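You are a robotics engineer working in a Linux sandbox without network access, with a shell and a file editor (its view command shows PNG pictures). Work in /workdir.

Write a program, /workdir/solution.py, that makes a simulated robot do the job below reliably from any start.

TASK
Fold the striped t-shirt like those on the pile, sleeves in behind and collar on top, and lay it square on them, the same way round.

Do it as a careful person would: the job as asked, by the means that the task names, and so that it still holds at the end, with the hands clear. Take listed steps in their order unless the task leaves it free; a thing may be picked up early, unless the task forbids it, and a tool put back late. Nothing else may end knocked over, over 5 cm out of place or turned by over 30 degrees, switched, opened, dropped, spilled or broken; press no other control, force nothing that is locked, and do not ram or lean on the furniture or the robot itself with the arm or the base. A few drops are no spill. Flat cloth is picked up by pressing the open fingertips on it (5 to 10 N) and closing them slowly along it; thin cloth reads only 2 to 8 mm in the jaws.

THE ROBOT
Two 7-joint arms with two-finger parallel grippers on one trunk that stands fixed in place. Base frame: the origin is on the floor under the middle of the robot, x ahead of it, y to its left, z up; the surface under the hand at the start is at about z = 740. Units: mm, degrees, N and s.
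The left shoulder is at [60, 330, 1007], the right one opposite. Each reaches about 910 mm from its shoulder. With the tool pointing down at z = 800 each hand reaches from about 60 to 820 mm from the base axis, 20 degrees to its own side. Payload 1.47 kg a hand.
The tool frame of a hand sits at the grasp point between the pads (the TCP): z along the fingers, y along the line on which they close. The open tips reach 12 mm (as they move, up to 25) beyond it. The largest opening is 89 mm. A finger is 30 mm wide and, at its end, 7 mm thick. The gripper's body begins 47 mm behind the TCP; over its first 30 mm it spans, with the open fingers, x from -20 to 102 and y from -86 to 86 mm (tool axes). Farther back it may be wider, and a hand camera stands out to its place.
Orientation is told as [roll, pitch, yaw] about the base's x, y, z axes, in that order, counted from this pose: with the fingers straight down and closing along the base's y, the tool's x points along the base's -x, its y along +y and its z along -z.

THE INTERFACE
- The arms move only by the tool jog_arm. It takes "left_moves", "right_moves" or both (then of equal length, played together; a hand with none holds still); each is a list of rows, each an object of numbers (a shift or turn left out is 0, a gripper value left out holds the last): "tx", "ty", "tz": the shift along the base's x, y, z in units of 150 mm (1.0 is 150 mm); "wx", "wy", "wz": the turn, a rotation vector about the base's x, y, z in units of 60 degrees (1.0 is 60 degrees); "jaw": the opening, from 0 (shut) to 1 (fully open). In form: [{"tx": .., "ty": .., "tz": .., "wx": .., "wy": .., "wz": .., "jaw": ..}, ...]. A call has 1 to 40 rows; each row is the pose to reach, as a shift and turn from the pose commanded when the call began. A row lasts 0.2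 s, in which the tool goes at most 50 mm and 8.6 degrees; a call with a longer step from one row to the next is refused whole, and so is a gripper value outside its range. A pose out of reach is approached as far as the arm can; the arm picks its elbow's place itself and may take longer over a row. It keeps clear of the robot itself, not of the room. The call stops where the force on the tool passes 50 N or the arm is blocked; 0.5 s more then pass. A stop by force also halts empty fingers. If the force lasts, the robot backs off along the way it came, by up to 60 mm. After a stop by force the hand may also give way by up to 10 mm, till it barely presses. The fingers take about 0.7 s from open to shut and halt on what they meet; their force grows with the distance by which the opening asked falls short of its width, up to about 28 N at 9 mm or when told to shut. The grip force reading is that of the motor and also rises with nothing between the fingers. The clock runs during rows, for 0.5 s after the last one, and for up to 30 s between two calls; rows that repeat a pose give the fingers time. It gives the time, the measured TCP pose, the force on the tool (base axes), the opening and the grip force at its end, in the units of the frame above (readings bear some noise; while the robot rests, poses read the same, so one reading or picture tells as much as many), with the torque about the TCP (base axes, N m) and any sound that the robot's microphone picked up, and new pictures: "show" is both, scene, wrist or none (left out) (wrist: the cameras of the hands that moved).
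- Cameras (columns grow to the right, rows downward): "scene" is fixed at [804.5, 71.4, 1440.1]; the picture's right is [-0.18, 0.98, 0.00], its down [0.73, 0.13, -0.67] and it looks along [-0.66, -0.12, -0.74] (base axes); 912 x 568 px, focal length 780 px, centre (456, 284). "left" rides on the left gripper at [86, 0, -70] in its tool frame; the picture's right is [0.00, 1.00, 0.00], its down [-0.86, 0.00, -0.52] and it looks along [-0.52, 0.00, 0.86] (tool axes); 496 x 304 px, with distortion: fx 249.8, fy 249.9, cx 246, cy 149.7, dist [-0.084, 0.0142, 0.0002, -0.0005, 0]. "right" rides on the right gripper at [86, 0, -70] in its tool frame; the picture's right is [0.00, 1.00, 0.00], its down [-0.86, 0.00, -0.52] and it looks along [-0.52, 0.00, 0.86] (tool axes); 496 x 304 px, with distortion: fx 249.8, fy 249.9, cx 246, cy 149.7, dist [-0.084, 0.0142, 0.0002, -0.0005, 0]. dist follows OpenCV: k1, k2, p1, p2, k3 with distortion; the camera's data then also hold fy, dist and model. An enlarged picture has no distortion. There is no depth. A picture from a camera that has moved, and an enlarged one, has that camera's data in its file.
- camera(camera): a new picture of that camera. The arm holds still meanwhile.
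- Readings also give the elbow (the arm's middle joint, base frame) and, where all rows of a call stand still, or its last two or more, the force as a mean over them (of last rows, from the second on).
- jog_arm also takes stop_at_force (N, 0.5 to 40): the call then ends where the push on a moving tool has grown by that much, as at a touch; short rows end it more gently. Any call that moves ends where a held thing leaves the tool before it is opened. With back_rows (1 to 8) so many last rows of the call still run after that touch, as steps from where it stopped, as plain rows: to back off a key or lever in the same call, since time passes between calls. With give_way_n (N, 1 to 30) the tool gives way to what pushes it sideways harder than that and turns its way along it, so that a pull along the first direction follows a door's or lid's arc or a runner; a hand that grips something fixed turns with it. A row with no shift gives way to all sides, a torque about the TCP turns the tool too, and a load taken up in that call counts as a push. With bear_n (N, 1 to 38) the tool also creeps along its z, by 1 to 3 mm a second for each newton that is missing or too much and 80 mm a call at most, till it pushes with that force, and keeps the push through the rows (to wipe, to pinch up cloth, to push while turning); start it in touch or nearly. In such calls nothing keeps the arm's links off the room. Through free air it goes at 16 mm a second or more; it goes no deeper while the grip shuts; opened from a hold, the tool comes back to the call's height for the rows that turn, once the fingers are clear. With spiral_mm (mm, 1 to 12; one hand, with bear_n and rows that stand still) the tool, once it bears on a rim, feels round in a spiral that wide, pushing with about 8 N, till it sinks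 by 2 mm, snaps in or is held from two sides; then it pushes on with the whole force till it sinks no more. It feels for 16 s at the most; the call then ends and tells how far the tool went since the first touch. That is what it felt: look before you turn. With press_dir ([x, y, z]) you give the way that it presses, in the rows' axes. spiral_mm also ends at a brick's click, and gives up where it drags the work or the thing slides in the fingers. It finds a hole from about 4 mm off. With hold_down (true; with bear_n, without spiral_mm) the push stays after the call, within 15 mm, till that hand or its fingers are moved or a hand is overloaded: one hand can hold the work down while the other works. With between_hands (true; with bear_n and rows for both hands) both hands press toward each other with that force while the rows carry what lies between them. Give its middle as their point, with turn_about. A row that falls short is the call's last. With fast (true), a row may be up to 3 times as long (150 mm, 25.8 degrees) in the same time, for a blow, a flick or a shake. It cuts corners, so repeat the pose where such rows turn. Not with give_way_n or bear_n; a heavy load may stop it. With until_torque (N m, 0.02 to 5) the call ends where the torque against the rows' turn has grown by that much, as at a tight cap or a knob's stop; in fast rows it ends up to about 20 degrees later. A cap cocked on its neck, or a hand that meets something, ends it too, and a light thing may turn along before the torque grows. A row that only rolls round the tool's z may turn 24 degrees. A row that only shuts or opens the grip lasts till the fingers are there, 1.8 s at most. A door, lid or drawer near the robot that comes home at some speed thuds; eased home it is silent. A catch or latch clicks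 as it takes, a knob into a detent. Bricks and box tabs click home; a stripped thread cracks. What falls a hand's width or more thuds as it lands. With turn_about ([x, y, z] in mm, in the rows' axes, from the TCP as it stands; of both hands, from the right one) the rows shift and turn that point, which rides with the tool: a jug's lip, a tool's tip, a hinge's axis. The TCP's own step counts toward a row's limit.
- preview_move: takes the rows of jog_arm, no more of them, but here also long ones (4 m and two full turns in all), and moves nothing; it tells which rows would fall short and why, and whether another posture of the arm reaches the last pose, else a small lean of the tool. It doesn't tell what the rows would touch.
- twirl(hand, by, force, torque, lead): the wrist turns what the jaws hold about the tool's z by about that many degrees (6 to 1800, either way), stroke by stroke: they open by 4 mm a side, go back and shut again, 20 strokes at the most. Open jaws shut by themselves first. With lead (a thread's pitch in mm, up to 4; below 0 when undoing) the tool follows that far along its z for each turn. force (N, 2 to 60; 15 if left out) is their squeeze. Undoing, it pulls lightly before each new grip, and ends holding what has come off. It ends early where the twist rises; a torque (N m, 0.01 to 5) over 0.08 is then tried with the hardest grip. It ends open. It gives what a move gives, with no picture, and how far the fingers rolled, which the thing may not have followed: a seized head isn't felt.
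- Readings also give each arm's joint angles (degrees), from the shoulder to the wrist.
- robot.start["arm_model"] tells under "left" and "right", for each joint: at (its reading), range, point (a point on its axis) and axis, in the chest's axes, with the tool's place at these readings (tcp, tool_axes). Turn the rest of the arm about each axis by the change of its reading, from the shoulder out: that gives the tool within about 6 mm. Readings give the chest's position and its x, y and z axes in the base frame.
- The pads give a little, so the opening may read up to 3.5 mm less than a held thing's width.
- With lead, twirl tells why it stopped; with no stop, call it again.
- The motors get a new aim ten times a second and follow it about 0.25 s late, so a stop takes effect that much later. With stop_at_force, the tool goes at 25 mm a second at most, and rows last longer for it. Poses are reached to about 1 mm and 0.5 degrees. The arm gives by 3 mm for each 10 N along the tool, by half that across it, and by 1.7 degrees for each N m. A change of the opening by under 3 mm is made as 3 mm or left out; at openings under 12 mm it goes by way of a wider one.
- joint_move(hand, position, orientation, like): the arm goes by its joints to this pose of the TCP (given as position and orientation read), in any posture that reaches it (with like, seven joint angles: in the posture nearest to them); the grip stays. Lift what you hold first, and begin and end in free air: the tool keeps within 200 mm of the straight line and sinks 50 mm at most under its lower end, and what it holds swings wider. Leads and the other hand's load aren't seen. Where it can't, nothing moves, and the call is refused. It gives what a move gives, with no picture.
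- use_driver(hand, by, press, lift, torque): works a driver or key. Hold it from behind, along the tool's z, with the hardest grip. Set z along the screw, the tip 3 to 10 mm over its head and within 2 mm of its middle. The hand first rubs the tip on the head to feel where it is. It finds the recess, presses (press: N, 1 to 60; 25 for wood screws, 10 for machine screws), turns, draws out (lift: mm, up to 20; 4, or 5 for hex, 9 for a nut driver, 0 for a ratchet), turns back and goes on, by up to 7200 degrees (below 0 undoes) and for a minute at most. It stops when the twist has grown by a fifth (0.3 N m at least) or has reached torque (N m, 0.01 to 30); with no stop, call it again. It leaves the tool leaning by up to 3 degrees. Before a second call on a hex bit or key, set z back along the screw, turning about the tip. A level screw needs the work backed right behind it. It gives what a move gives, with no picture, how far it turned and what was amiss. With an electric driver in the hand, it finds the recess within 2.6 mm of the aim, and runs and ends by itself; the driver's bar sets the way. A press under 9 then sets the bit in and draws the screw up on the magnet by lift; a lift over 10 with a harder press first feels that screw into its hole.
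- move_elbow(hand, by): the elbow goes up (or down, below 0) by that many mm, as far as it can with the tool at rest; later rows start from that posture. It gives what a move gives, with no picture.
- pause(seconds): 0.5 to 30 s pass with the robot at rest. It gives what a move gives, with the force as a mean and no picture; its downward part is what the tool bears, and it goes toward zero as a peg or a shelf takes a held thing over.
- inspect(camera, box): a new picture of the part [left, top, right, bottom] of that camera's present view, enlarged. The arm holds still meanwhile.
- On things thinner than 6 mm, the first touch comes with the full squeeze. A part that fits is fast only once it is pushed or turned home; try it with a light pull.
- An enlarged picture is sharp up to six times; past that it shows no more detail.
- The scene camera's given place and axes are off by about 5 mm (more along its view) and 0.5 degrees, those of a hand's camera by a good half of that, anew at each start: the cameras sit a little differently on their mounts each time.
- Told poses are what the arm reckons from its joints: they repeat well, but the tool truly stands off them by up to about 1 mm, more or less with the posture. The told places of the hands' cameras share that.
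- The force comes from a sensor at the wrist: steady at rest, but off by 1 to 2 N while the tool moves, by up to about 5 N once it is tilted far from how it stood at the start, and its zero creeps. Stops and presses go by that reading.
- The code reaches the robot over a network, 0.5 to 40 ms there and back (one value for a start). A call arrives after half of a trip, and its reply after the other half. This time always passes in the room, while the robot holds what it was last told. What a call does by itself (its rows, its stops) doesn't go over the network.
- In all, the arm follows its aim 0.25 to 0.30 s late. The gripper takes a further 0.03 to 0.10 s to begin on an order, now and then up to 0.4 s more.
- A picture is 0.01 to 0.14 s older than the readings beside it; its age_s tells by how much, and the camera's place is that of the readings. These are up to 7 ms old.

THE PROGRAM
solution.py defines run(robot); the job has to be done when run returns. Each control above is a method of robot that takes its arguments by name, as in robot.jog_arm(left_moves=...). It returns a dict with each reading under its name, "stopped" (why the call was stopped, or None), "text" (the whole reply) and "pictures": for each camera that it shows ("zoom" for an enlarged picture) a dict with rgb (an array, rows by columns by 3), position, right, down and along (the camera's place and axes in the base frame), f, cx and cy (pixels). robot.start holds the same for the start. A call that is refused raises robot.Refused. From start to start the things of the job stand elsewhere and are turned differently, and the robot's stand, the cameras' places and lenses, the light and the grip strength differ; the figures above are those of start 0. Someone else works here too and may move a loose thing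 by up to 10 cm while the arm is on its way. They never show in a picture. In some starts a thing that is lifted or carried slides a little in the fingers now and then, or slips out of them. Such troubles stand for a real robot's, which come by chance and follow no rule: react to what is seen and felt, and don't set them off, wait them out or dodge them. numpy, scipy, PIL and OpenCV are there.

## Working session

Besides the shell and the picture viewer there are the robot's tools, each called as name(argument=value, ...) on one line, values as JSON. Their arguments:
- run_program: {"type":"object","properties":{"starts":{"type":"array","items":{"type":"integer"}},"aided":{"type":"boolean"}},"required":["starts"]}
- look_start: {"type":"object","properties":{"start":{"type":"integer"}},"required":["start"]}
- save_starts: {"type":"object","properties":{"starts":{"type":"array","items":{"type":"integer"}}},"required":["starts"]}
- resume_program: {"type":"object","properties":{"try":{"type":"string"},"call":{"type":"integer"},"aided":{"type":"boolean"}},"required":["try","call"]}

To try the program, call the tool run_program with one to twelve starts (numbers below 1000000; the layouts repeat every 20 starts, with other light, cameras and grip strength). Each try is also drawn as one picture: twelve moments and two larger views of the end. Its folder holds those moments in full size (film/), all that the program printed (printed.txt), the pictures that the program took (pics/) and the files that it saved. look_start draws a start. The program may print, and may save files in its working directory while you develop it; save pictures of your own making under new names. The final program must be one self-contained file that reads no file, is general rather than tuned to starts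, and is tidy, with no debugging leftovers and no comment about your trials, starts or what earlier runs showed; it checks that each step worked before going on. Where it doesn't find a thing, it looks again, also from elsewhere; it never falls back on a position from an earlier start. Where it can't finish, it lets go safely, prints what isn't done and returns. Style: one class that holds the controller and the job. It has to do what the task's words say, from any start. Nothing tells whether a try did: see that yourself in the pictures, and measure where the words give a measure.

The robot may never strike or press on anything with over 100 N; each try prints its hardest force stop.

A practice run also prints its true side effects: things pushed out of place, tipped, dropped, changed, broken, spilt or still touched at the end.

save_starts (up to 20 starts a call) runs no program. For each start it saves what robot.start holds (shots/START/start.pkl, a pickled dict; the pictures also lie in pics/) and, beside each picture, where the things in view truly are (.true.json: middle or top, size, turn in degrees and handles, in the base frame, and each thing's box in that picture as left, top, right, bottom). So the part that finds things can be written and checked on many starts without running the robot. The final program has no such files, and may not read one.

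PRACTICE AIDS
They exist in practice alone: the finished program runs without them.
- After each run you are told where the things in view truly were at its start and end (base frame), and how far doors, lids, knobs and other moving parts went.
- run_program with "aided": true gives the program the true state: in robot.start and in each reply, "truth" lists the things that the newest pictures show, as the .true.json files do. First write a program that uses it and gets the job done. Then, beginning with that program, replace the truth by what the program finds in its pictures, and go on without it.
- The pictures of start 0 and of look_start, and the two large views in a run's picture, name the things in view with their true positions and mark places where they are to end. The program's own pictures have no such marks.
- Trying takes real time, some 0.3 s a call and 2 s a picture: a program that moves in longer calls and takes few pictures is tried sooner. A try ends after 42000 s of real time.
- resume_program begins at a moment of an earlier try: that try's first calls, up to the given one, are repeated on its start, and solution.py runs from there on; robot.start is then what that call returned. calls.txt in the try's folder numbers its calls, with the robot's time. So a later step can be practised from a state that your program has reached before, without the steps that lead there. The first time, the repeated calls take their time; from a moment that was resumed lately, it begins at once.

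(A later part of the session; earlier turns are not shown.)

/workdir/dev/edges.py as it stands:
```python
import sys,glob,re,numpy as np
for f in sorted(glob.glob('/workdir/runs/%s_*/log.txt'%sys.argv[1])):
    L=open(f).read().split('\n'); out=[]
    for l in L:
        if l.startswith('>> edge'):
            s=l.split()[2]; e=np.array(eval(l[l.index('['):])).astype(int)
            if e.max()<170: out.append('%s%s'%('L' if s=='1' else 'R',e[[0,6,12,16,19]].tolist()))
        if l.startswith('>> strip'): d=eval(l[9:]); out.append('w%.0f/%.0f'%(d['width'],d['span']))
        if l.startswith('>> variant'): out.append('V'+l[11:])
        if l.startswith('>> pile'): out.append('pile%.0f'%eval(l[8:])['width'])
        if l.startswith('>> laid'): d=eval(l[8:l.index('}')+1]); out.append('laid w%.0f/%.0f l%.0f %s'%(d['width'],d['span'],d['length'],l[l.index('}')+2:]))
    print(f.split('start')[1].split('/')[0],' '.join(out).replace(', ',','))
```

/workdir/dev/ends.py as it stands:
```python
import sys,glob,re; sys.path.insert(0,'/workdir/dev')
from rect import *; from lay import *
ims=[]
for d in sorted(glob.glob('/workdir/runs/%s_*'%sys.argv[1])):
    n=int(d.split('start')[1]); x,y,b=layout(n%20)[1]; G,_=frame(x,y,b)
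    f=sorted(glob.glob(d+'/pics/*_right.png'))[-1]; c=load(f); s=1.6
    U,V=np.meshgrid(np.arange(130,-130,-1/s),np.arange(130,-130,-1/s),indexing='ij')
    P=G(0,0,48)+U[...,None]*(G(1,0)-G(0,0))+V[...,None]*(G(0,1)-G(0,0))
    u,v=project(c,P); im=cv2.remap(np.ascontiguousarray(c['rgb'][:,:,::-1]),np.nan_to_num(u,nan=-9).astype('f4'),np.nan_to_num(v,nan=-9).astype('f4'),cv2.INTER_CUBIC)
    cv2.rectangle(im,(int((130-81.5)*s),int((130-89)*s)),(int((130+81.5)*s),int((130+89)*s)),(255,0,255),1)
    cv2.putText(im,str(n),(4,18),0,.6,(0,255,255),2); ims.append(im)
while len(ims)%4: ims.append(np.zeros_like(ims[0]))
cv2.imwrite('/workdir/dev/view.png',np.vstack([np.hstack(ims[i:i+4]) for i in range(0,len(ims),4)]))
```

run_program(starts=[221,223,228,230,234,236,238,227,219,225,237,224], aided=true)

```text
start 221: the program ran to its end; ended at 123 s after 72 calls; force stops 0; side effects: none; picture: runs/025_start221/film.png
truly, at the start (base frame, mm): striped t-shirt middle [544.0, -54.0, 742.0], its own corners (two of the hem, then the upper outer ends) [[354.0, 71.0, 742.0], [369.0, -198.0, 744.0], [642.0, -258.0, 743.0], [620.0, 160.0, 743.0]], the middle of its top edge [704.0, -45.0, 742.0], 100% lying open; folded striped t-shirt middle [512.0, -404.0, 770.0], turned -109.0 degrees; folded striped t-shirt middle [520.0, -410.0, 750.0], turned -111.0 degrees
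truly, at the end (base frame, mm): striped t-shirt middle [511.0, -406.0, 792.0], its own corners (two of the hem, then the upper outer ends) [[604.0, -395.0, 784.0], [579.0, -447.0, 789.0], [557.0, -377.0, 795.0], [551.0, -440.0, 788.0]], the middle of its top edge [593.0, -433.0, 786.0], 27% lying open; folded striped t-shirt middle [512.0, -404.0, 770.0], turned -109.0 degrees; folded striped t-shirt middle [520.0, -410.0, 750.0], turned -111.0 degrees

start 223: the program ran to its end; ended at 131 s after 69 calls; force stops 0; side effects: none; picture: runs/025_start223/film.png
truly, at the start (base frame, mm): striped t-shirt middle [474.0, 64.0, 742.0], its own corners (two of the hem, then the upper outer ends) [[272.0, 165.0, 742.0], [318.0, -100.0, 744.0], [597.0, -127.0, 743.0], [525.0, 285.0, 743.0]], the middle of its top edge [633.0, 92.0, 742.0], 100% lying open; folded striped t-shirt middle [538.0, -367.0, 770.0], turned -116.0 degrees; folded striped t-shirt middle [546.0, -370.0, 750.0], turned -119.0 degrees
truly, at the end (base frame, mm): striped t-shirt middle [533.0, -365.0, 793.0], its own corners (two of the hem, then the upper outer ends) [[607.0, -381.0, 788.0], [572.0, -410.0, 796.0], [572.0, -355.0, 794.0], [560.0, -393.0, 790.0]], the middle of its top edge [618.0, -391.0, 782.0], 27% lying open; folded striped t-shirt middle [538.0, -367.0, 770.0], turned -116.0 degrees; folded striped t-shirt middle [546.0, -370.0, 750.0], turned -119.0 degrees

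start 228: the program ran to its end; ended at 127 s after 69 calls; force stops 0; side effects: none; picture: runs/025_start228/film.png
truly, at the start (base frame, mm): striped t-shirt middle [469.0, 123.0, 742.0], its own corners (two of the hem, then the upper outer ends) [[300.0, 273.0, 742.0], [277.0, 4.0, 744.0], [539.0, -93.0, 743.0], [575.0, 324.0, 743.0]], the middle of its top edge [630.0, 109.0, 742.0], 100% lying open; folded striped t-shirt middle [370.0, -228.0, 770.0], turned -122.0 degrees; folded striped t-shirt middle [378.0, -228.0, 750.0], turned -125.0 degrees; wicker basket middle [820.0, 590.0, 805.0], turned -87.0 degrees
truly, at the end (base frame, mm): striped t-shirt middle [370.0, -220.0, 795.0], its own corners (two of the hem, then the upper outer ends) [[430.0, -238.0, 785.0], [408.0, -292.0, 792.0], [407.0, -228.0, 796.0], [393.0, -275.0, 802.0]], the middle of its top edge [445.0, -256.0, 783.0], 28% lying open; folded striped t-shirt middle [370.0, -228.0, 770.0], turned -122.0 degrees; folded striped t-shirt middle [378.0, -228.0, 750.0], turned -125.0 degrees

start 230: the program ran to its end; ended at 127 s after 69 calls; force stops 0; side effects: none; picture: runs/025_start230/film.png
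truly, at the start (base frame, mm): striped t-shirt middle [445.0, 166.0, 742.0], its own corners (two of the hem, then the upper outer ends) [[243.0, 268.0, 742.0], [289.0, 3.0, 744.0], [567.0, -25.0, 743.0], [496.0, 387.0, 743.0]], the middle of its top edge [604.0, 193.0, 742.0], 100% lying open; folded striped t-shirt middle [512.0, -228.0, 770.0], turned -85.0 degrees; folded striped t-shirt middle [521.0, -222.0, 750.0], turned -87.0 degrees
truly, at the end (base frame, mm): striped t-shirt middle [506.0, -226.0, 794.0], its own corners (two of the hem, then the upper outer ends) [[574.0, -202.0, 788.0], [587.0, -251.0, 788.0], [539.0, -208.0, 788.0], [542.0, -266.0, 799.0]], the middle of its top edge [594.0, -218.0, 782.0], 29% lying open; folded striped t-shirt middle [512.0, -228.0, 770.0], turned -85.0 degrees; folded striped t-shirt middle [521.0, -222.0, 750.0], turned -87.0 degrees

start 234: the program ran to its end; ended at 118 s after 69 calls; force stops 0; side effects: none; picture: runs/025_start234/film.png
truly, at the start (base frame, mm): striped t-shirt middle [448.0, 45.0, 742.0], its own corners (two of the hem, then the upper outer ends) [[241.0, 135.0, 742.0], [302.0, -127.0, 744.0], [581.0, -139.0, 743.0], [486.0, 268.0, 743.0]], the middle of its top edge [605.0, 82.0, 742.0], 100% lying open; folded striped t-shirt middle [366.0, -347.0, 770.0], turned -125.0 degrees; folded striped t-shirt middle [374.0, -346.0, 750.0], turned -127.0 degrees
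truly, at the end (base frame, mm): striped t-shirt middle [358.0, -344.0, 796.0], its own corners (two of the hem, then the upper outer ends) [[431.0, -364.0, 798.0], [395.0, -416.0, 789.0], [405.0, -325.0, 807.0], [370.0, -383.0, 797.0]], the middle of its top edge [430.0, -396.0, 782.0], 28% lying open; folded striped t-shirt middle [366.0, -347.0, 770.0], turned -125.0 degrees; folded striped t-shirt middle [374.0, -346.0, 750.0], turned -127.0 degrees

start 236: the program ran to its end; ended at 123 s after 70 calls; force stops 0; side effects: none; picture: runs/025_start236/film.png
truly, at the start (base frame, mm): striped t-shirt middle [496.0, 13.0, 742.0], its own corners (two of the hem, then the upper outer ends) [[299.0, 123.0, 742.0], [333.0, -144.0, 744.0], [610.0, -184.0, 743.0], [557.0, 231.0, 743.0]], the middle of its top edge [656.0, 33.0, 742.0], 100% lying open; folded striped t-shirt middle [379.0, -311.0, 770.0], turned -115.0 degrees; folded striped t-shirt middle [387.0, -314.0, 750.0], turned -118.0 degrees; wicker basket middle [820.0, 490.0, 805.0], turned -87.0 degrees
truly, at the end (base frame, mm): striped t-shirt middle [371.0, -311.0, 795.0], its own corners (two of the hem, then the upper outer ends) [[450.0, -307.0, 788.0], [424.0, -357.0, 800.0], [427.0, -296.0, 806.0], [402.0, -329.0, 785.0]], the middle of its top edge [449.0, -350.0, 782.0], 29% lying open; folded striped t-shirt middle [379.0, -311.0, 770.0], turned -115.0 degrees; folded striped t-shirt middle [387.0, -314.0, 750.0], turned -118.0 degrees

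start 238: the program ran to its end; ended at 126 s after 69 calls; force stops 0; side effects: none; picture: runs/025_start238/film.png
truly, at the start (base frame, mm): striped t-shirt middle [450.0, 54.0, 742.0], its own corners (two of the hem, then the upper outer ends) [[253.0, 164.0, 742.0], [287.0, -103.0, 744.0], [564.0, -143.0, 743.0], [511.0, 272.0, 743.0]], the middle of its top edge [610.0, 74.0, 742.0], 100% lying open; folded striped t-shirt middle [444.0, -358.0, 770.0], turned -93.0 degrees; folded striped t-shirt middle [452.0, -358.0, 750.0], turned -95.0 degrees; wicker basket middle [820.0, 490.0, 805.0], turned -87.0 degrees
truly, at the end (base frame, mm): striped t-shirt middle [437.0, -359.0, 794.0], its own corners (two of the hem, then the upper outer ends) [[504.0, -337.0, 789.0], [491.0, -372.0, 792.0], [491.0, -326.0, 798.0], [477.0, -353.0, 784.0]], the middle of its top edge [532.0, -371.0, 781.0], 29% lying open; folded striped t-shirt middle [444.0, -358.0, 770.0], turned -92.0 degrees; folded striped t-shirt middle [452.0, -358.0, 750.0], turned -95.0 degrees

start 227: the program ran to its end; ended at 123 s after 69 calls; force stops 0; side effects: none; picture: runs/025_start227/film.png
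truly, at the start (base frame, mm): striped t-shirt middle [520.0, -23.0, 742.0], its own corners (two of the hem, then the upper outer ends) [[355.0, 132.0, 742.0], [323.0, -135.0, 744.0], [582.0, -241.0, 743.0], [631.0, 174.0, 743.0]], the middle of its top edge [679.0, -42.0, 742.0], 100% lying open; folded striped t-shirt middle [420.0, -390.0, 770.0], turned -88.0 degrees; folded striped t-shirt middle [428.0, -387.0, 750.0], turned -91.0 degrees
truly, at the end (base frame, mm): striped t-shirt middle [417.0, -392.0, 796.0], its own corners (two of the hem, then the upper outer ends) [[498.0, -322.0, 794.0], [472.0, -409.0, 788.0], [475.0, -362.0, 800.0], [437.0, -408.0, 800.0]], the middle of its top edge [496.0, -386.0, 782.0], 27% lying open; folded striped t-shirt middle [420.0, -390.0, 770.0], turned -88.0 degrees; folded striped t-shirt middle [428.0, -387.0, 750.0], turned -91.0 degrees

start 219: the program ran to its end; ended at 166 s after 92 calls; force stops 0; side effects: none; picture: runs/025_start219/film.png
truly, at the start (base frame, mm): striped t-shirt middle [470.0, -37.0, 742.0], its own corners (two of the hem, then the upper outer ends) [[295.0, 107.0, 742.0], [281.0, -162.0, 744.0], [547.0, -250.0, 743.0], [568.0, 167.0, 743.0]], the middle of its top edge [630.0, -45.0, 742.0], 100% lying open; folded striped t-shirt middle [354.0, -413.0, 770.0], turned -80.0 degrees; folded striped t-shirt middle [363.0, -402.0, 750.0], turned -82.0 degrees
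truly, at the end (base frame, mm): striped t-shirt middle [360.0, -416.0, 796.0], its own corners (two of the hem, then the upper outer ends) [[427.0, -349.0, 785.0], [416.0, -412.0, 800.0], [369.0, -382.0, 792.0], [380.0, -435.0, 796.0]], the middle of its top edge [436.0, -387.0, 785.0], 25% lying open; folded striped t-shirt middle [354.0, -413.0, 770.0], turned -80.0 degrees; folded striped t-shirt middle [363.0, -402.0, 750.0], turned -82.0 degrees

start 225: the program ran to its end; ended at 169 s after 92 calls; force stops 0; side effects: none; picture: runs/025_start225/film.png
truly, at the start (base frame, mm): striped t-shirt middle [472.0, 24.0, 742.0], its own corners (two of the hem, then the upper outer ends) [[294.0, 164.0, 742.0], [286.0, -105.0, 744.0], [553.0, -188.0, 743.0], [565.0, 230.0, 743.0]], the middle of its top edge [632.0, 19.0, 742.0], 100% lying open; folded striped t-shirt middle [434.0, -376.0, 770.0], turned -78.0 degrees; folded striped t-shirt middle [442.0, -365.0, 750.0], turned -81.0 degrees
truly, at the end (base frame, mm): striped t-shirt middle [440.0, -380.0, 795.0], its own corners (two of the hem, then the upper outer ends) [[499.0, -306.0, 784.0], [507.0, -385.0, 800.0], [466.0, -338.0, 799.0], [472.0, -390.0, 791.0]], the middle of its top edge [522.0, -370.0, 784.0], 28% lying open; folded striped t-shirt middle [434.0, -376.0, 770.0], turned -78.0 degrees; folded striped t-shirt middle [442.0, -365.0, 750.0], turned -81.0 degrees

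start 237: the program ran to its end; ended at 129 s after 74 calls; force stops 0; side effects: none; picture: runs/025_start237/film.png
truly, at the start (base frame, mm): striped t-shirt middle [474.0, 22.0, 742.0], its own corners (two of the hem, then the upper outer ends) [[273.0, 127.0, 742.0], [314.0, -139.0, 744.0], [592.0, -171.0, 743.0], [528.0, 242.0, 743.0]], the middle of its top edge [633.0, 46.0, 742.0], 100% lying open; folded striped t-shirt middle [482.0, -309.0, 770.0], turned -108.0 degrees; folded striped t-shirt middle [490.0, -315.0, 750.0], turned -111.0 degrees
truly, at the end (base frame, mm): striped t-shirt middle [455.0, 29.0, 759.0], its own corners (two of the hem, then the upper outer ends) [[357.0, 34.0, 742.0], [363.0, -11.0, 741.0], [475.0, 53.0, 745.0], [456.0, 2.0, 741.0]], the middle of its top edge [557.0, 63.0, 742.0], 30% lying open
Not done: the shirt could not be seen lying face up

start 224: the program ran to its end; ended at 113 s after 70 calls; force stops 0; side effects: none; picture: runs/025_start224/film.png
truly, at the start (base frame, mm): striped t-shirt middle [445.0, 73.0, 742.0], its own corners (two of the hem, then the upper outer ends) [[234.0, 155.0, 742.0], [306.0, -105.0, 744.0], [585.0, -105.0, 743.0], [474.0, 298.0, 743.0]], the middle of its top edge [601.0, 116.0, 742.0], 100% lying open; folded striped t-shirt middle [397.0, -356.0, 770.0], turned -95.0 degrees; folded striped t-shirt middle [405.0, -358.0, 750.0], turned -98.0 degrees
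truly, at the end (base frame, mm): striped t-shirt middle [429.0, 75.0, 750.0], its own corners (two of the hem, then the upper outer ends) [[254.0, 23.0, 742.0], [290.0, -22.0, 742.0], [551.0, 78.0, 743.0], [500.0, 78.0, 741.0]], the middle of its top edge [562.0, 123.0, 752.0], 49% lying open
Not done: the shirt could not be seen lying face up
```

```bash
cd /workdir/dev; python3 edges.py 025; for d in ../runs/025_*; do echo ${d##*start} $(grep FAIL $d/log.txt | grep -vc "changed by as much") $(grep -h ">> top\|slipped\|follow False\|unmoved False" $d/log.txt | cut -c1-50); done; python3 ends.py 025
```

```text
219 pile161 L[71,73,74,78,79] L[81,75,73,71,72] R[71,71,73,72,74] w146/153 L[83,71,71,75,-19] R[78,74,73,72,21] w147/161 laid w157/160 l184 [6.0,14.0,-5.0,-1.0] [85.0,-2.0]
221 pile159 L[64,67,70,73,75] L[71,71,70,69,69] R[67,69,71,73,75] w141/146 laid w152/175 l189 [0.0,15.0,-0.0,12.0] [80.0,-3.0]
223 pile159 L[66,67,68,71,72] L[70,69,66,64,64] R[73,74,75,74,75] w142/144 laid w150/157 l183 [0.0,11.0,4.0,2.0] [85.0,7.0]
224 pile160 L[65,68,68,70,70] L[62,61,59,59,58] R[91,78,104,134,61]
225 pile161 L[72,73,74,77,79] L[80,79,78,79,81] R[72,73,73,75,74] w152/157 L[84,82,78,76,19] R[74,70,75,81,-16] w154/162 laid w164/178 l186 [6.0,16.0,-11.0,4.0] [84.0,-9.0]
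227 pile160 L[71,71,72,75,75] L[79,77,75,74,72] R[67,69,73,74,76] w147/151 laid w158/176 l181 [-2.0,4.0,-9.0,5.0] [81.0,0.0]
228 pile161 R[69,67,71,76,77] R[81,77,77,78,79] L[66,68,72,76,77] w147/158 laid w162/172 l182 [-4.0,3.0,2.0,11.0] [86.0,7.0]
230 pile159 R[72,71,74,76,77] R[78,77,78,78,79] L[66,69,71,74,75] w148/156 laid w158/164 l187 [-4.0,8.0,-1.0,2.0] [85.0,2.0]
234 pile160 L[75,75,76,79,81] L[80,78,77,78,78] R[70,70,71,71,71] w149/152 laid w157/163 l186 [-8.0,5.0,-10.0,-9.0] [87.0,-2.0]
236 pile159 L[70,70,70,74,74] L[74,74,73,74,73] R[74,72,74,74,74] w147/151 laid w159/169 l186 [-2.0,11.0,-10.0,-2.0] [87.0,-2.0]
237 pile159 L[68,69,70,74,76] L[67,68,67,68,69] R[72,72,72,72,72] w140/144
238 pile159 L[67,68,71,76,78] L[77,77,76,77,77] R[66,69,71,73,74] w147/152 laid w155/167 l193 [-9.0,10.0,-14.0,-8.0] [95.0,-5.0]
219 0 >> slipped ('fold_onto_pile', 1, 1, 'right') >> top end 822.0 [360.0, -416.0, 796.0] 0.25
221 1 >> follow False {'origin': [429.3, -380.3], 'angle >> top end 820.0 [511.0, -406.0, 792.0] 0.27
223 1 >> top end 813.0 [533.0, -365.0, 793.0] 0.27
224 0 >> slipped ('fold_side', 2, 2, 'right')
225 0 >> slipped ('fold_onto_pile', 1, 1, 'left') >> top end 816.0 [440.0, -380.0, 795.0] 0.28
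227 0 >> top end 817.0 [417.0, -392.0, 796.0] 0.27
228 0 >> top end 817.0 [370.0, -220.0, 795.0] 0.28
230 0 >> top end 815.0 [506.0, -226.0, 794.0] 0.29
234 0 >> top end 819.0 [358.0, -344.0, 796.0] 0.28
236 0 >> top end 817.0 [371.0, -311.0, 795.0] 0.29
237 0 >> slipped ('fold_onto_pile', 1, 2, 'left')
238 0 >> top end 816.0 [437.0, -359.0, 794.0] 0.29
```

View /workdir/dev/view.png

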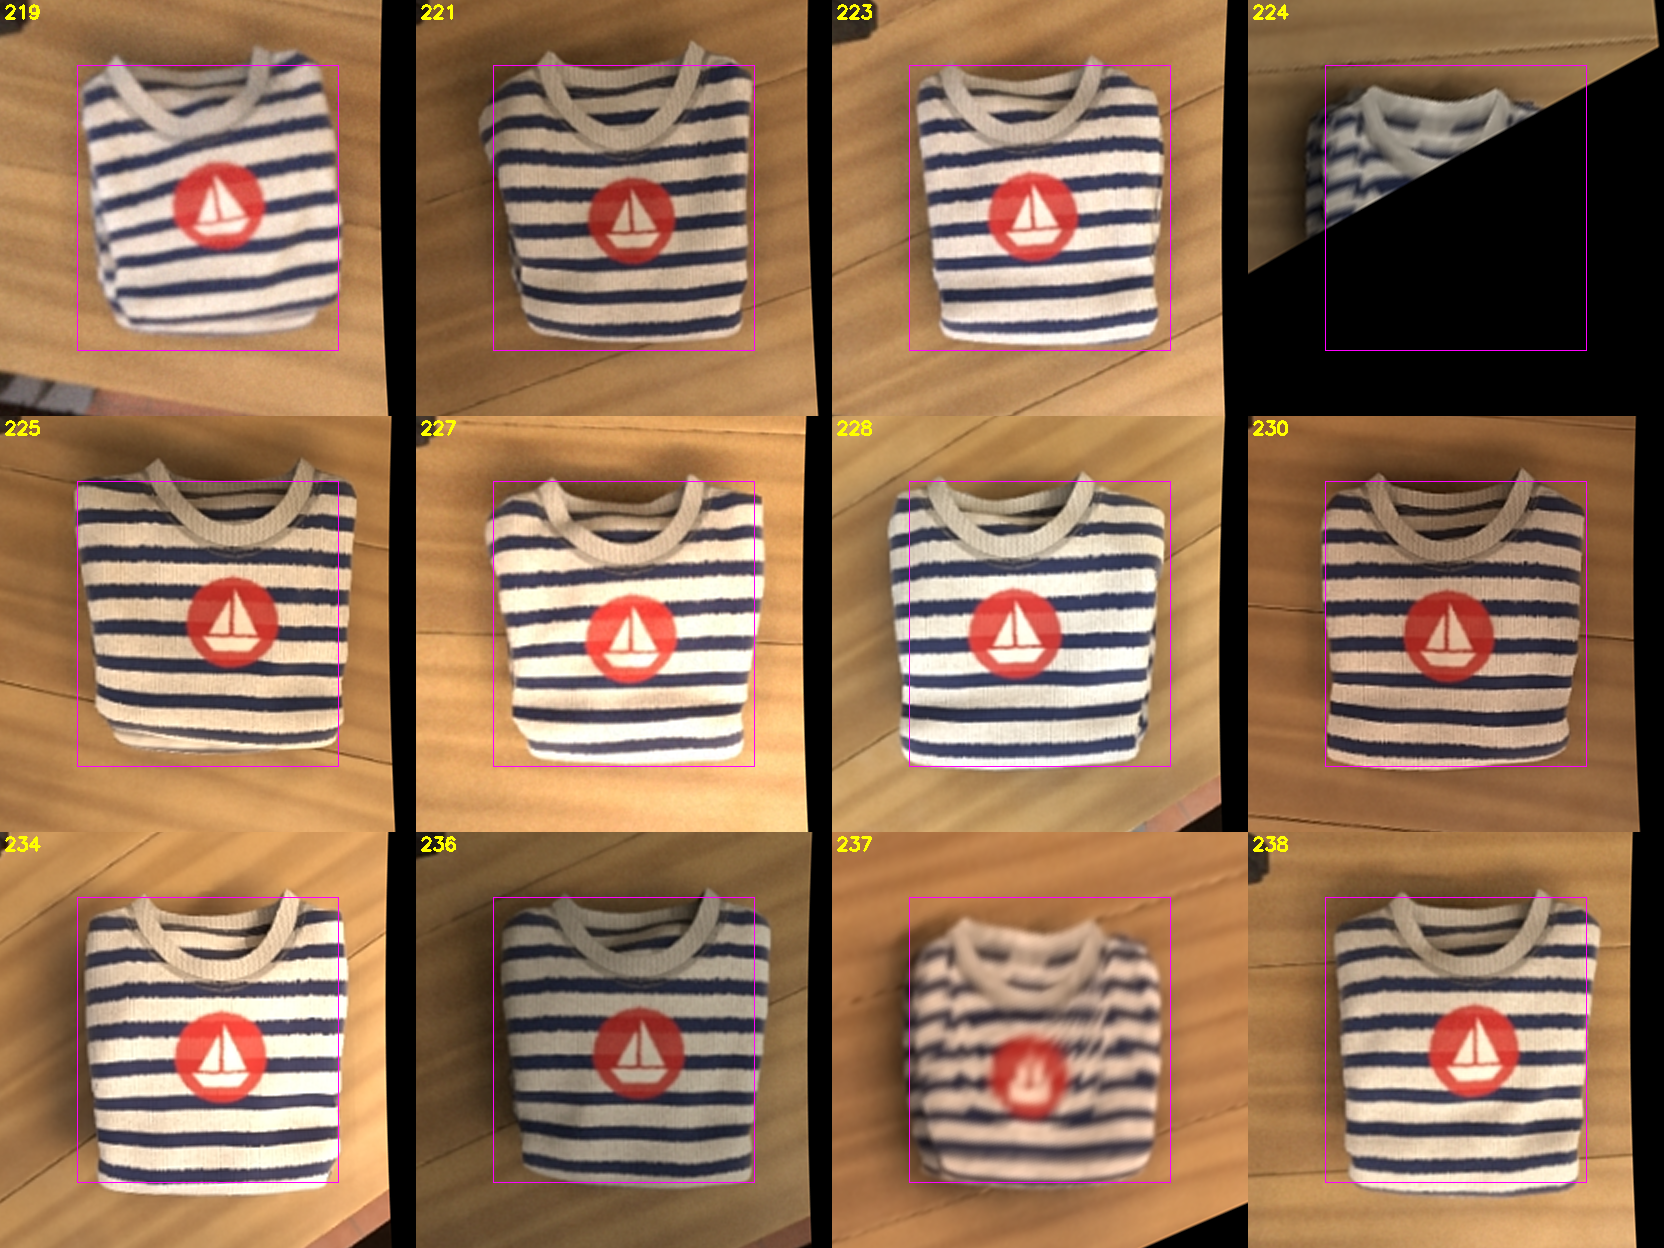

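```bash
cd /workdir; grep -B3 -A2 FAIL runs/025_start22[13]/log.txt | cut -c1-300; wc -l dev/main.py; ls runs | tail -20
```

```text
runs/025_start221/log.txt-move:678 t=109.3 real=2430  [479, -337, 831] g7.6 F0 sw58 | [442, -452, 831] g7.6 F1 sw1
runs/025_start221/log.txt-move:678 t=110.6 real=2473  [479, -337, 831] g35.7 F1 sw58 | [442, -452, 831] g36.1 F0 sw1
runs/025_start221/log.txt-move:678 t=112.6 real=2510  [470, -334, 864] g24.3 F0 sw57 | [435, -450, 865] g24.3 F0 sw4
runs/025_start221/log.txt:move:678 t=115.6 real=2573 FAIL [471, -334, 814] g24.3 F3 sw57 | [435, -450, 814] g24.3 F2 sw-0 stopped in row 5 (right hand): the force on the tool changed by as much as was asked; the commanded pose now lies on the row's line, as far along as the tool got
runs/025_start221/log.txt-    joints [36.4, 78.4, 58.8, 40.0, -49.3, 61.4, -40.9] [3.3, 0.7, -26.1, 145.9, 29.5, 33.6, 59.1]
runs/025_start221/log.txt:move:678 t=117.4 real=2597 FAIL [470, -331, 928] g24.3 F0 sw-125 | [434, -450, 952] g24.3 F0 sw8 left hand out of reach, approached as far as the arm can: row 4 (row 4: the arm is stretched; short by 24.0 mm and 0.0 degrees)
runs/025_start221/log.txt-    joints [45.2, 73.1, 56.7, 22.0, -42.8, 76.0, -45.8] [-0.7, -17.4, -23.3, 137.8, 10.6, 55.3, 77.7]
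runs/025_start221/log.txt-move:678 t=120.8 real=2605  [430, 151, 999] g24.3 F1 sw40 | [435, -450, 953] g24.3 F0 sw8
--
runs/025_start223/log.txt-move:678 t=117.9 real=2558  [513, -295, 826] g7.6 F1 sw62 | [460, -404, 827] g7.2 F0 sw2
runs/025_start223/log.txt-move:678 t=119.2 real=2590  [513, -295, 826] g35.6 F1 sw62 | [460, -404, 827] g35.3 F0 sw2
runs/025_start223/log.txt-move:678 t=121.1 real=2618  [505, -290, 860] g23.6 F0 sw62 | [452, -400, 861] g24.5 F0 sw6
runs/025_start223/log.txt:move:678 t=124.1 real=2672 FAIL [506, -292, 815] g23.6 F3 sw61 | [453, -400, 811] g24.5 F3 sw-0 stopped in row 5 (left hand): the force on the tool changed by as much as was asked; the commanded pose now lies on the row's line, as far along as the tool got
runs/025_start223/log.txt-    joints [30.3, 79.1, 63.2, 40.2, -48.2, 66.1, -55.0] [23.9, 0.5, -37.5, 147.9, 31.6, 27.9, 74.2]
runs/025_start223/log.txt:move:678 t=125.7 real=2691 FAIL [505, -290, 913] g23.6 F0 sw65 | [453, -400, 950] g24.5 F0 sw12 left hand out of reach, approached as far as the arm can: row 4 (row 4: the arm is stretched; short by 34.0 mm and 0.0 degrees)
runs/025_start223/log.txt-    joints [39.0, 74.5, 61.5, 22.9, -43.2, 79.6, -58.8] [15.7, -20.2, -30.5, 140.4, 5.0, 49.9, 98.4]
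runs/025_start223/log.txt-move:678 t=129.4 real=2700  [431, 149, 1001] g23.6 F0 sw41 | [453, -400, 950] g24.5 F0 sw12
581 dev/main.py
024_start207
024_start209
024_start211
024_start212
024_start213
024_start215
024_start218
024_start219
025_start219
025_start221
025_start223
025_start224
025_start225
025_start227
025_start228
025_start230
025_start234
025_start236
025_start237
025_start238
```

```bash
cd /workdir; cat dev/main.py | head -420
```

```text
"""Fold the striped t-shirt like those on the pile and lay it on them.

The shirt lies face up. Both hands pinch a fold line and lift it till the cloth
beyond it hangs, then lay the line down again so that this cloth goes under. The
two sides are folded that way on the table. The last fold, across the middle, is
carried hanging and laid straight on the pile.

Places on a garment are (u, v, z): u from the hem toward the collar, v to the
left of that and z above the table. Units are mm, degrees and N.
"""
from contextlib import suppress
from types import SimpleNamespace as Record

import cv2
import numpy as np
from scipy import ndimage
from scipy.spatial.transform import Rotation

HANDS = ('left', 'right')
SIDE = {'left': 1, 'right': -1}
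TABLE = 740.0
SHOULDER = np.array([60.0, 330.0, 1007.0])
OPEN = 89.0
FINGERTIP = 25.0                        # shut tips beyond the TCP
CAMERA = np.array([-86.0, 0.0, 95.0])   # from the tips of an upright hand
LEAN = {'left': 20, 'right': 15}        # apart, when side by side on the strip
SIDE_PINCH, MIDDLE_PINCH = 40, 70       # openings from which the jaws gather the cloth
RIDGE = 17.0                            # cloth that a side's pinch draws in from each side
HEM_SHARE = 0.495                       # of the length goes under, so that the hem stays hidden
TOLERANCE = 25.0                        # of the folded shirt's size and edges
# Joint angles for a hand that waits, by its yaw: the elbows stand out, clear of the other
# arm, but crosswise the right one stands back, so that it can fold up beside the pile.
POSTURE = {('left', 0): [-70, 58, 118, 123, -49, 93, -118], ('right', 0): [-70, 58, 118, 123, -49, 93, -118],
           ('left', 90): [-78, 42, 118, 124, -37, 80, -36], ('right', 90): [18, -15, 4, 127, 1, 68, 111]}
MAP_X, MAP_Y = np.meshgrid(np.arange(120.0, 900.0), np.arange(-700.0, 560.0), indexing='ij')


class ShirtFolder:
    def __init__(self, robot):
        self.robot = robot
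        self.reply = robot.start
        self.gap = {h: robot.start[h + '_finger_gap'] for h in HANDS}
        self.yaw = 0
        self.pile = self.flat = self.order = None
        self.seen_twice = False

    # ---- Geometry

    @staticmethod
    def turn(axis, degrees):
        return Rotation.from_euler(axis, degrees, degrees=True)

    def place(self, frame, u, v, z=0.0):
        """The base point at (u, v, z) of a garment's frame."""
        return np.array([*frame.origin, TABLE]) + self.turn('z', frame.angle).apply([u, v, z])

    @staticmethod
    def local(frame, points):
        """The u and v of base points in a garment's frame."""
        c, s = np.cos(np.radians(frame.angle)), np.sin(np.radians(frame.angle))
        offset = np.asarray(points)[..., :2] - frame.origin
        return offset @ [c, s], offset @ [-s, c]

    def shifted(self, frame, u, v, angle=0.0):
        return Record(origin=self.place(frame, u, v)[:2], angle=frame.angle + angle)

    def middle(self, garment):
        return self.shifted(garment, garment.length / 2, 0)

    @staticmethod
    def in_reach(hand, tip, rotation):
        """Whether the arm is neither stretched out nor folded shut at this pose."""
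        up = rotation.apply([0, 0, 1.0])
        wrist = tip + (247 + FINGERTIP) * up - SHOULDER * [1, SIDE[hand], 1]
        along = wrist @ up
        across = np.linalg.norm(wrist - along * up)
        return np.hypot(along, across - 76) < 641 and np.linalg.norm(wrist) > 222

    def tilted(self, tips, rotation, wanted, least, most, together=False):
        """Poses at these tips, with the tilt nearest to the wanted one that is in reach."""
        tilts = sorted(range(least, most + 1), key=lambda t: abs(t - wanted))

        def nearest(hands, otherwise):
            return next((t for t in tilts if all(self.in_reach(h, tips[h], rotation(h, t)) for h in hands)), otherwise)

        own = {h: nearest([h], wanted) for h in tips}
        return {h: (tips[h], rotation(h, nearest(tips, own[h]) if together else own[h])) for h in tips}

    # ---- Motion

    def pose(self, hand):
        """Where the shut fingertips are, and the hand's rotation."""
        rotation = self.turn('xyz', self.reply[hand + '_orientation'])
        return self.reply[hand + '_position'] - rotation.apply([0, 0, FINGERTIP]), rotation

    def holds(self, hand):
        return self.gap[hand] == 0 and self.reply[hand + '_finger_gap'] > 1.5

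    def both_hold(self):
        return all(map(self.holds, HANDS))

    def rows(self, ways, step):
        """Cut waypoints into rows of (tip, rotation, gap) for each hand that moves."""
        hands = [h for h in HANDS if any(h in way for way in ways)] or HANDS
        now = {h: (*self.pose(h), self.gap[h]) for h in hands}
        rows = []
        for way in ways:
            goal = {h: (*way.get(h, now[h][:2]), way.get('gap', now[h][2])) for h in hands}
            shift = {h: goal[h][0] - now[h][0] for h in hands}
            spin = {h: (goal[h][1] * now[h][1].inv()).as_rotvec() for h in hands}
            count = int(np.ceil(max(way.get('rows', 1),
                                    *(np.linalg.norm(shift[h]) / way.get('step', step) for h in hands),
                                    *(np.degrees(np.linalg.norm(spin[h])) / 8 for h in hands))))
            for part in np.arange(1, count + 1) / count:
                rows.append({h: (now[h][0] + part * shift[h], Rotation.from_rotvec(part * spin[h]) * now[h][1],
                                 now[h][2] + part * (goal[h][2] - now[h][2]) if 'gap' in way else None)
                             for h in hands})
            now = goal
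        return rows

    def move(self, *ways, step=44, **options):
        """Go through waypoints: {hand: (tip, rotation), 'gap': .., 'step': .., 'rows': ..}.

        Returns whether the hands got there without a stop.
        """
        rows = self.rows(ways, step)
        for first in range(0, len(rows), 40):
            batch, moves = rows[first:first + 40], {}
            for hand in batch[0]:
                # A hand that presses is commanded a little deeper than it stands.
                push = self.reply[hand + '_wrist_force'][2]
                start = np.array(self.reply[hand + '_position']) - [0, 0, 0.4 * push if push > 2.5 else 0]
                undo = self.pose(hand)[1].inv()
                moves[hand + '_moves'] = []
                for tip, rotation, gap in (row[hand] for row in batch):
                    shift = (tip + rotation.apply([0, 0, FINGERTIP]) - start) / 150
                    spin = np.degrees((rotation * undo).as_rotvec()) / 60
                    row = dict(zip(('tx', 'ty', 'tz', 'wx', 'wy', 'wz'), map(float, (*shift, *spin))))
                    if gap is not None:
                        row['jaw'] = float(np.clip(gap / OPEN, 0, 1))
                        self.gap[hand] = gap
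                    moves[hand + '_moves'].append(row)
            self.reply = self.robot.jog_arm(**moves, **options)
            if self.reply['stopped']:
                return False
            for hand, (tip, rotation, _) in batch[-1].items():
                at, stands = self.pose(hand)
                if np.linalg.norm(at - tip) > 12 or (stands * rotation.inv()).magnitude() > 0.1:
                    return False
        return True

    def travel(self, *ways):
        if not (self.move(*ways) or self.move(ways[-1])):
            raise RuntimeError('the hands could not get where they were needed')

    def level(self, height, choose):
        """The hands' present poses, each at the chosen one of its own height and this one."""
        poses = {h: self.pose(h) for h in HANDS}
        return {h: (np.r_[tip[:2], choose(tip[2], TABLE + height)], rotation) for h, (tip, rotation) in poses.items()}

    def rise(self, height):
        self.move(self.level(height, max))

    def stand_by(self, yaw):
        """Take each hand to its own side, upright and at this yaw, with its arm in a known posture."""
        tips = {h: np.array([430, SIDE[h] * 200, TABLE + 235]) for h in HANDS}
        self.move({h: (tips[h], self.turn('z', self.yaw)) for h in HANDS})
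        waiting = set(HANDS)
        for hand in HANDS * 2:
            if hand in waiting:
                with suppress(self.robot.Refused):
                    self.reply = self.robot.joint_move(hand=hand, position=(tips[hand] + [0, 0, FINGERTIP]).tolist(),
                                                       orientation=[0, 0, yaw], like=POSTURE[hand, yaw])
                    waiting.remove(hand)
        if waiting:
            self.travel({h: (tips[h], self.turn('z', yaw)) for h in waiting})
        self.yaw = yaw

    def pinch(self, poses, gap):
        """Press the open tips on the cloth and close them along it. Returns whether both hands hold it."""
        def at(height, **more):
            return {**{h: (tip + [0, 0, height], rotation) for h, (tip, rotation) in poses.items()}, **more}

        self.travel(at(10, step=25))
        # A row that does nothing but shut the jaws would wait for them, so these rows stir a little.
        gaps = [g for g in (60, 50, 40, 30, 22, 14, 0) if g < gap]
        closing = [at(2 + 0.15 * (i % 2 == 0), gap=g) for i, g in enumerate(gaps)]
        self.move(at(2, rows=2), at(2, rows=2), *closing, at(2), bear_n=7, press_dir=[0, 0, -1])
        return self.both_hold()

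    def release(self, gap):
        """Open the jaws where they stand."""
        for _ in range(3):
            self.move({'gap': gap, 'rows': 2})
            if all(self.reply[h + '_finger_gap'] > gap - 4 for h in HANDS):
                return

    def let_go(self):
        """Set down whatever is held, and take the hands clear."""
        if any(map(self.holds, HANDS)):
            self.move(self.level(15, min), step=15, stop_at_force=5)
        self.release(SIDE_PINCH)
        self.rise(170)

    # ---- Vision

    @staticmethod
    def project(picture, points):
        """The pixels at which a picture shows base points."""
        offset = points - picture['position']
        depth = np.maximum(offset @ picture['along'], 1e-3)
        x, y = offset @ picture['right'] / depth, offset @ picture['down'] / depth
        x, y = np.clip(x, -1.5, 1.5), np.clip(y, -1.5, 1.5)
        k1, k2, p1, p2, k3 = picture.get('dist', np.zeros(5))
        r = x * x + y * y
        gain = 1 + r * (k1 + r * (k2 + r * k3))
        x, y = x * gain + 2 * p1 * x * y + p2 * (r + 2 * x * x), y * gain + p1 * (r + 2 * y * y) + 2 * p2 * x * y
        return np.stack([picture['cx'] + picture['f'] * x,
                         picture['cy'] + picture.get('fy', picture['f']) * y], -1).astype(np.float32)

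    @staticmethod
    def grown(mask, radius):
        """A mask grown by so many pixels, or shrunk for a radius below zero."""
        disk = cv2.getStructuringElement(cv2.MORPH_ELLIPSE, (2 * abs(radius) + 1,) * 2)
        return (cv2.dilate if radius > 0 else cv2.erode)(mask.astype(np.uint8), disk) > 0

    def clear_of_fingers(self, hand, picture):
        tip, rotation = self.pose(hand)
        half = self.reply[hand + '_finger_gap'] / 2
        end = 12 if half > 35 else 0
        hidden = np.zeros(picture['rgb'].shape[:2], np.uint8)
        for side in (-1, 1):
            corners = [[x, side * (half + out), z] for x in (-18, 18)
                       for out, z in ((-2, end - 2), (10, end - 2), (-2, 55), (28, 55))]
            pixels = self.project(picture, tip + rotation.apply(corners))
            cv2.fillConvexPoly(hidden, cv2.convexHull(pixels.astype(np.int32)), 1)
        return ~self.grown(hidden, 6)

    def view(self, hand, height):
        """A hand's picture as a map from above, 1 mm a pixel, of what lies at this height."""
        picture = self.robot.camera(camera=hand)['pictures'][hand]
        pixels = self.project(picture, np.stack([MAP_X, MAP_Y, np.full_like(MAP_X, TABLE + height)], -1))
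        rgb = cv2.remap(picture['rgb'], pixels, None, cv2.INTER_LINEAR, borderMode=cv2.BORDER_REPLICATE)
        rgb = cv2.GaussianBlur(rgb.astype(np.float32) + 6, (0, 0), 1)
        seen = cv2.remap(self.clear_of_fingers(hand, picture).astype(np.uint8), pixels, None, cv2.INTER_NEAREST) > 0
        warmth, redness = np.log(rgb[..., 0] / rgb[..., 2]), np.log(rgb[..., 0] / rgb[..., 1])
        light = np.log(rgb.mean(2))
        detail = light - cv2.GaussianBlur(light, (0, 0), 9)
        wood = seen & (cv2.GaussianBlur(abs(detail), (0, 0), 9) < 0.06)
        if not wood.any():
            raise RuntimeError('the table is not in view')
        # The colours count against those of the table, which carry the same cast.
        warmth, redness, level = (a - np.median(a[wood]) for a in (warmth, redness, light))
        cool = seen & (warmth < -0.27)
        navy = cool & (detail < -0.12)
        cloth = cool & self.grown(cool & (level > -0.3), 12) & self.grown(navy, 40)
        logo = seen & (redness > 0.35) & (level > -0.8)
        cloth = ndimage.binary_fill_holes(self.grown(self.grown(cloth | logo & self.grown(cloth, 25), 2), -2))
        return Record(eye=picture['position'], height=height, seen=seen, light=light, navy=navy, logo=logo,
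                      cloth=self.grown(self.grown(cloth, -3), 3))

    @staticmethod
    def across_stripes(view, mask):
        """The direction, within a quarter turn of straight ahead, that crosses the stripes in a mask."""
        along_x, along_y = np.gradient(cv2.GaussianBlur(view.light, (0, 0), 1.5))
        return np.degrees(np.angle(((along_x + 1j * along_y)[mask] ** 2).sum())) / 2

    def garments(self, view):
        """The striped things in a view, each with a frame at its middle and square to its stripes."""
        labels, count = ndimage.label(view.cloth)
        found = []
        for label in range(1, count + 1):
            mask = labels == label
            if mask.sum() < 12000 or not 0.1 < view.navy[mask].mean() < 0.6:
                continue
            angle = self.across_stripes(view, self.grown(mask, -8) & ~self.grown(view.logo, 6))
            points = np.c_[MAP_X[mask], MAP_Y[mask]]
            red = points[view.logo[mask]]
            edge = self.grown(mask, 3) & ~mask
            found.append(Record(origin=points.mean(0), angle=angle, points=points, mask=mask, view=view,
                                logo=red.mean(0) if len(red) > 400 else None, hidden=1 - view.seen[edge].mean()))
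        return found

    @staticmethod
    def extent(stations, along, across):
        """The least and the greatest value across, at each station along."""
        slices = [across[abs(along - station) <= 3] for station in stations]
        return np.array([(s.min(), s.max()) if len(s) else (0, 0) for s in slices]).T

    def measure(self, garment, first, last):
        """A frame at the near edge, midway between the sides as they run over this part of the length."""
        frame = garment
        for _ in range(2):
            u, v = self.local(frame, garment.points)
            stations = u.min() + np.ptp(u) * np.linspace(first, last, 15)
            right, left = self.extent(stations, u, v)
            slope, offset = np.polyfit(stations, (right + left) / 2, 1)
            frame = self.shifted(frame, 0, offset, np.degrees(np.arctan(slope)))
        u, v = self.local(frame, garment.points)
        width = np.median(left - right)
        near = np.median(self.extent(np.linspace(-0.3, 0.3, 9) * width, v, u)[0])
        return Record(**vars(self.shifted(frame, near, 0)), width=width, length=u.max() - near, span=np.ptp(v))

    @staticmethod
    def mean(records):
        return Record(**{key: np.mean([getattr(r, key) for r in records], 0) for key in vars(records[0])})

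    def eyes_at(self, point, angle, pitch=0):
        """The pose that puts a hand's camera at a point."""
        rotation = self.turn('z', angle + self.yaw) * self.turn('y', pitch)
        return point - rotation.apply(CAMERA), rotation

    def search(self):
        """Sweep the table with both cameras for the open shirt and the pile."""
        self.rise(200)
        shirt = pile = None
        for x, y in ((235, -135), (330, -135), (235, 40), (330, -280), (150, -135)):
            poses = {h: self.eyes_at(np.array([x, y + SIDE[h] * 195, TABLE + 430]), 0) for h in HANDS}
            self.move({**poses, 'gap': OPEN})
            sightings = [g for h in HANDS for g in self.garments(self.view(h, 15)) if g.logo is not None]
            for garment in sorted(sightings, key=lambda g: -g.hidden):
                if len(garment.points) > 60000:
                    shirt = garment
                elif garment.hidden < 0.1 and len(garment.points) < 45000:
                    pile = garment
            if shirt and pile:
                return shirt, pile
        raise RuntimeError('the %s was not found' % ('pile' if shirt else 'open shirt'))

    def look_down_on(self, guess, height):
        """The folded garment near a guess of its middle, as the right hand sees it from straight above."""
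        for lift in (300, 380, 440):
            self.move({'right': self.eyes_at(self.place(guess, -15, 0, height + lift), guess.angle, 20), 'gap': OPEN})
            near = [g for g in self.garments(self.view('right', height))
                    if np.linalg.norm(g.origin - guess.origin) < 160 and len(g.points) < 55000 and g.logo is not None]
            if near:
                guess = min(near, key=lambda g: np.linalg.norm(g.origin - guess.origin))
                if guess.hidden < 0.02 and np.linalg.norm(guess.origin - guess.view.eye[:2]) < 60:
                    return guess
        raise RuntimeError('no shirt was seen lying face up on the pile')

    @staticmethod
    def logo_near(view, point):
        """The red patch of a view around a point: its mask, its middle and its pixels' distances from the point."""
        away = np.hypot(MAP_X - point[0], MAP_Y - point[1])
        mask = view.logo & (away < 150)
        if mask.sum() < 200:
            return None
        return Record(mask=mask, origin=np.array([MAP_X[mask].mean(), MAP_Y[mask].mean()]), area=mask.sum(),
                      radius=np.percentile(away[mask], 95), height=view.height)

    def measure_pile(self, guess):
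        """Size and frame of the top shirt, and its height from where two sight lines to its logo meet."""
        for _ in range(3):
            guess = self.look_down_on(guess, 30)
            eye = guess.view.eye
            self.move({'right': self.eyes_at(eye - [0, 150, 0], guess.angle, 20)})
            aside = self.view('right', 30)
            logo = self.logo_near(aside, guess.logo)
            if not logo:
                continue
            lines = np.c_[np.r_[guess.logo, TABLE + 30] - eye, aside.eye - np.r_[logo.origin, TABLE + 30]]
            point = eye + lines[:, 0] * np.linalg.lstsq(lines, aside.eye - eye, rcond=None)[0][0]
            height = np.clip(point[2] - TABLE, 15, 150)
            # The outline is that of the rounded edges, which lie below the logo.
            guess = self.look_down_on(guess, height - 8)
            if np.linalg.norm(guess.logo - point[:2]) < 8:
                pile = self.measure(guess, 0.2, 0.75)
                pile.height, pile.logo = height + 5, self.logo_near(guess.view, guess.logo)
                pile.logo.angle = guess.angle
                return pile
        raise RuntimeError('the pile could not be measured')

    def follow_pile(self):
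        """Find the pile's logo past the hanging shirt, and follow it if it has moved. Returns whether it shows."""
        pile, known = self.pile, self.pile.logo
        view = self.view('left', known.height)
        logo = self.logo_near(view, known.origin)
        if logo and logo.radius < known.radius + 15:
            return True
        if not (logo and 0.8 < logo.area / known.area < 1.25):
            return False
        u, v = self.local(known, pile.origin)
        angle = self.across_stripes(view, self.grown(logo.mask, 25) & ~self.grown(logo.mask, 6))
        pile.angle += angle - known.angle
        known.origin, known.angle = logo.origin, angle
        pile.origin = self.place(known, u, v)[:2]
        return True

    def look_at_shirt(self, hem):
        """The shirt on the table, as each hand sees it from above its hem."""
        if self.yaw:
            self.stand_by(0)
        for back, height in ((20, 460), (50, 500), (-10, 500)):
            self.move({**{h: self.eyes_at(self.place(hem, -back, SIDE[h] * 115, height), hem.angle) for h in HANDS},
                       'gap': OPEN})
            middle, sightings = self.place(hem, 175, 0)[:2], []
            for hand in HANDS:
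                large = [g for g in self.garments(self.view(hand, 5)) if len(g.points) > 36000
                         and np.linalg.norm(g.origin - self.middle(self.pile).origin) > 100]
                sightings += sorted(large, key=lambda g: np.linalg.norm(g.origin - middle))[:1]
            clear = [g for g in sightings if g.hidden < 0.2 and g.logo is not None]
            if len(clear) == 2:
                return clear
            if sightings:
                hem = self.shifted(sightings[0], -175, 0)
        if clear:
            return clear
        raise RuntimeError('the shirt could not be seen lying face up')

    def own_frame(self, garment):
        """The frame at the hem, on the line that runs through the logo square to the stripes."""
        frame = Record(origin=garment.logo, angle=garment.angle)
        u, v = self.local(frame, garment.points)
        return self.shifted(frame, np.median(self.extent(np.linspace(-45, 45, 9), v, u)[0]), 0)

    def side_edge(self, sightings, side):
        """How far a side's edge lies from the middle line, from the hem to the shoulder."""
        stations = np.linspace(0.04, 0.86, 20) * self.flat.length
        edges = [self.extent(stations, *self.local(self.own_frame(g), g.points))[(side + 1) // 2] for g in sightings]
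```

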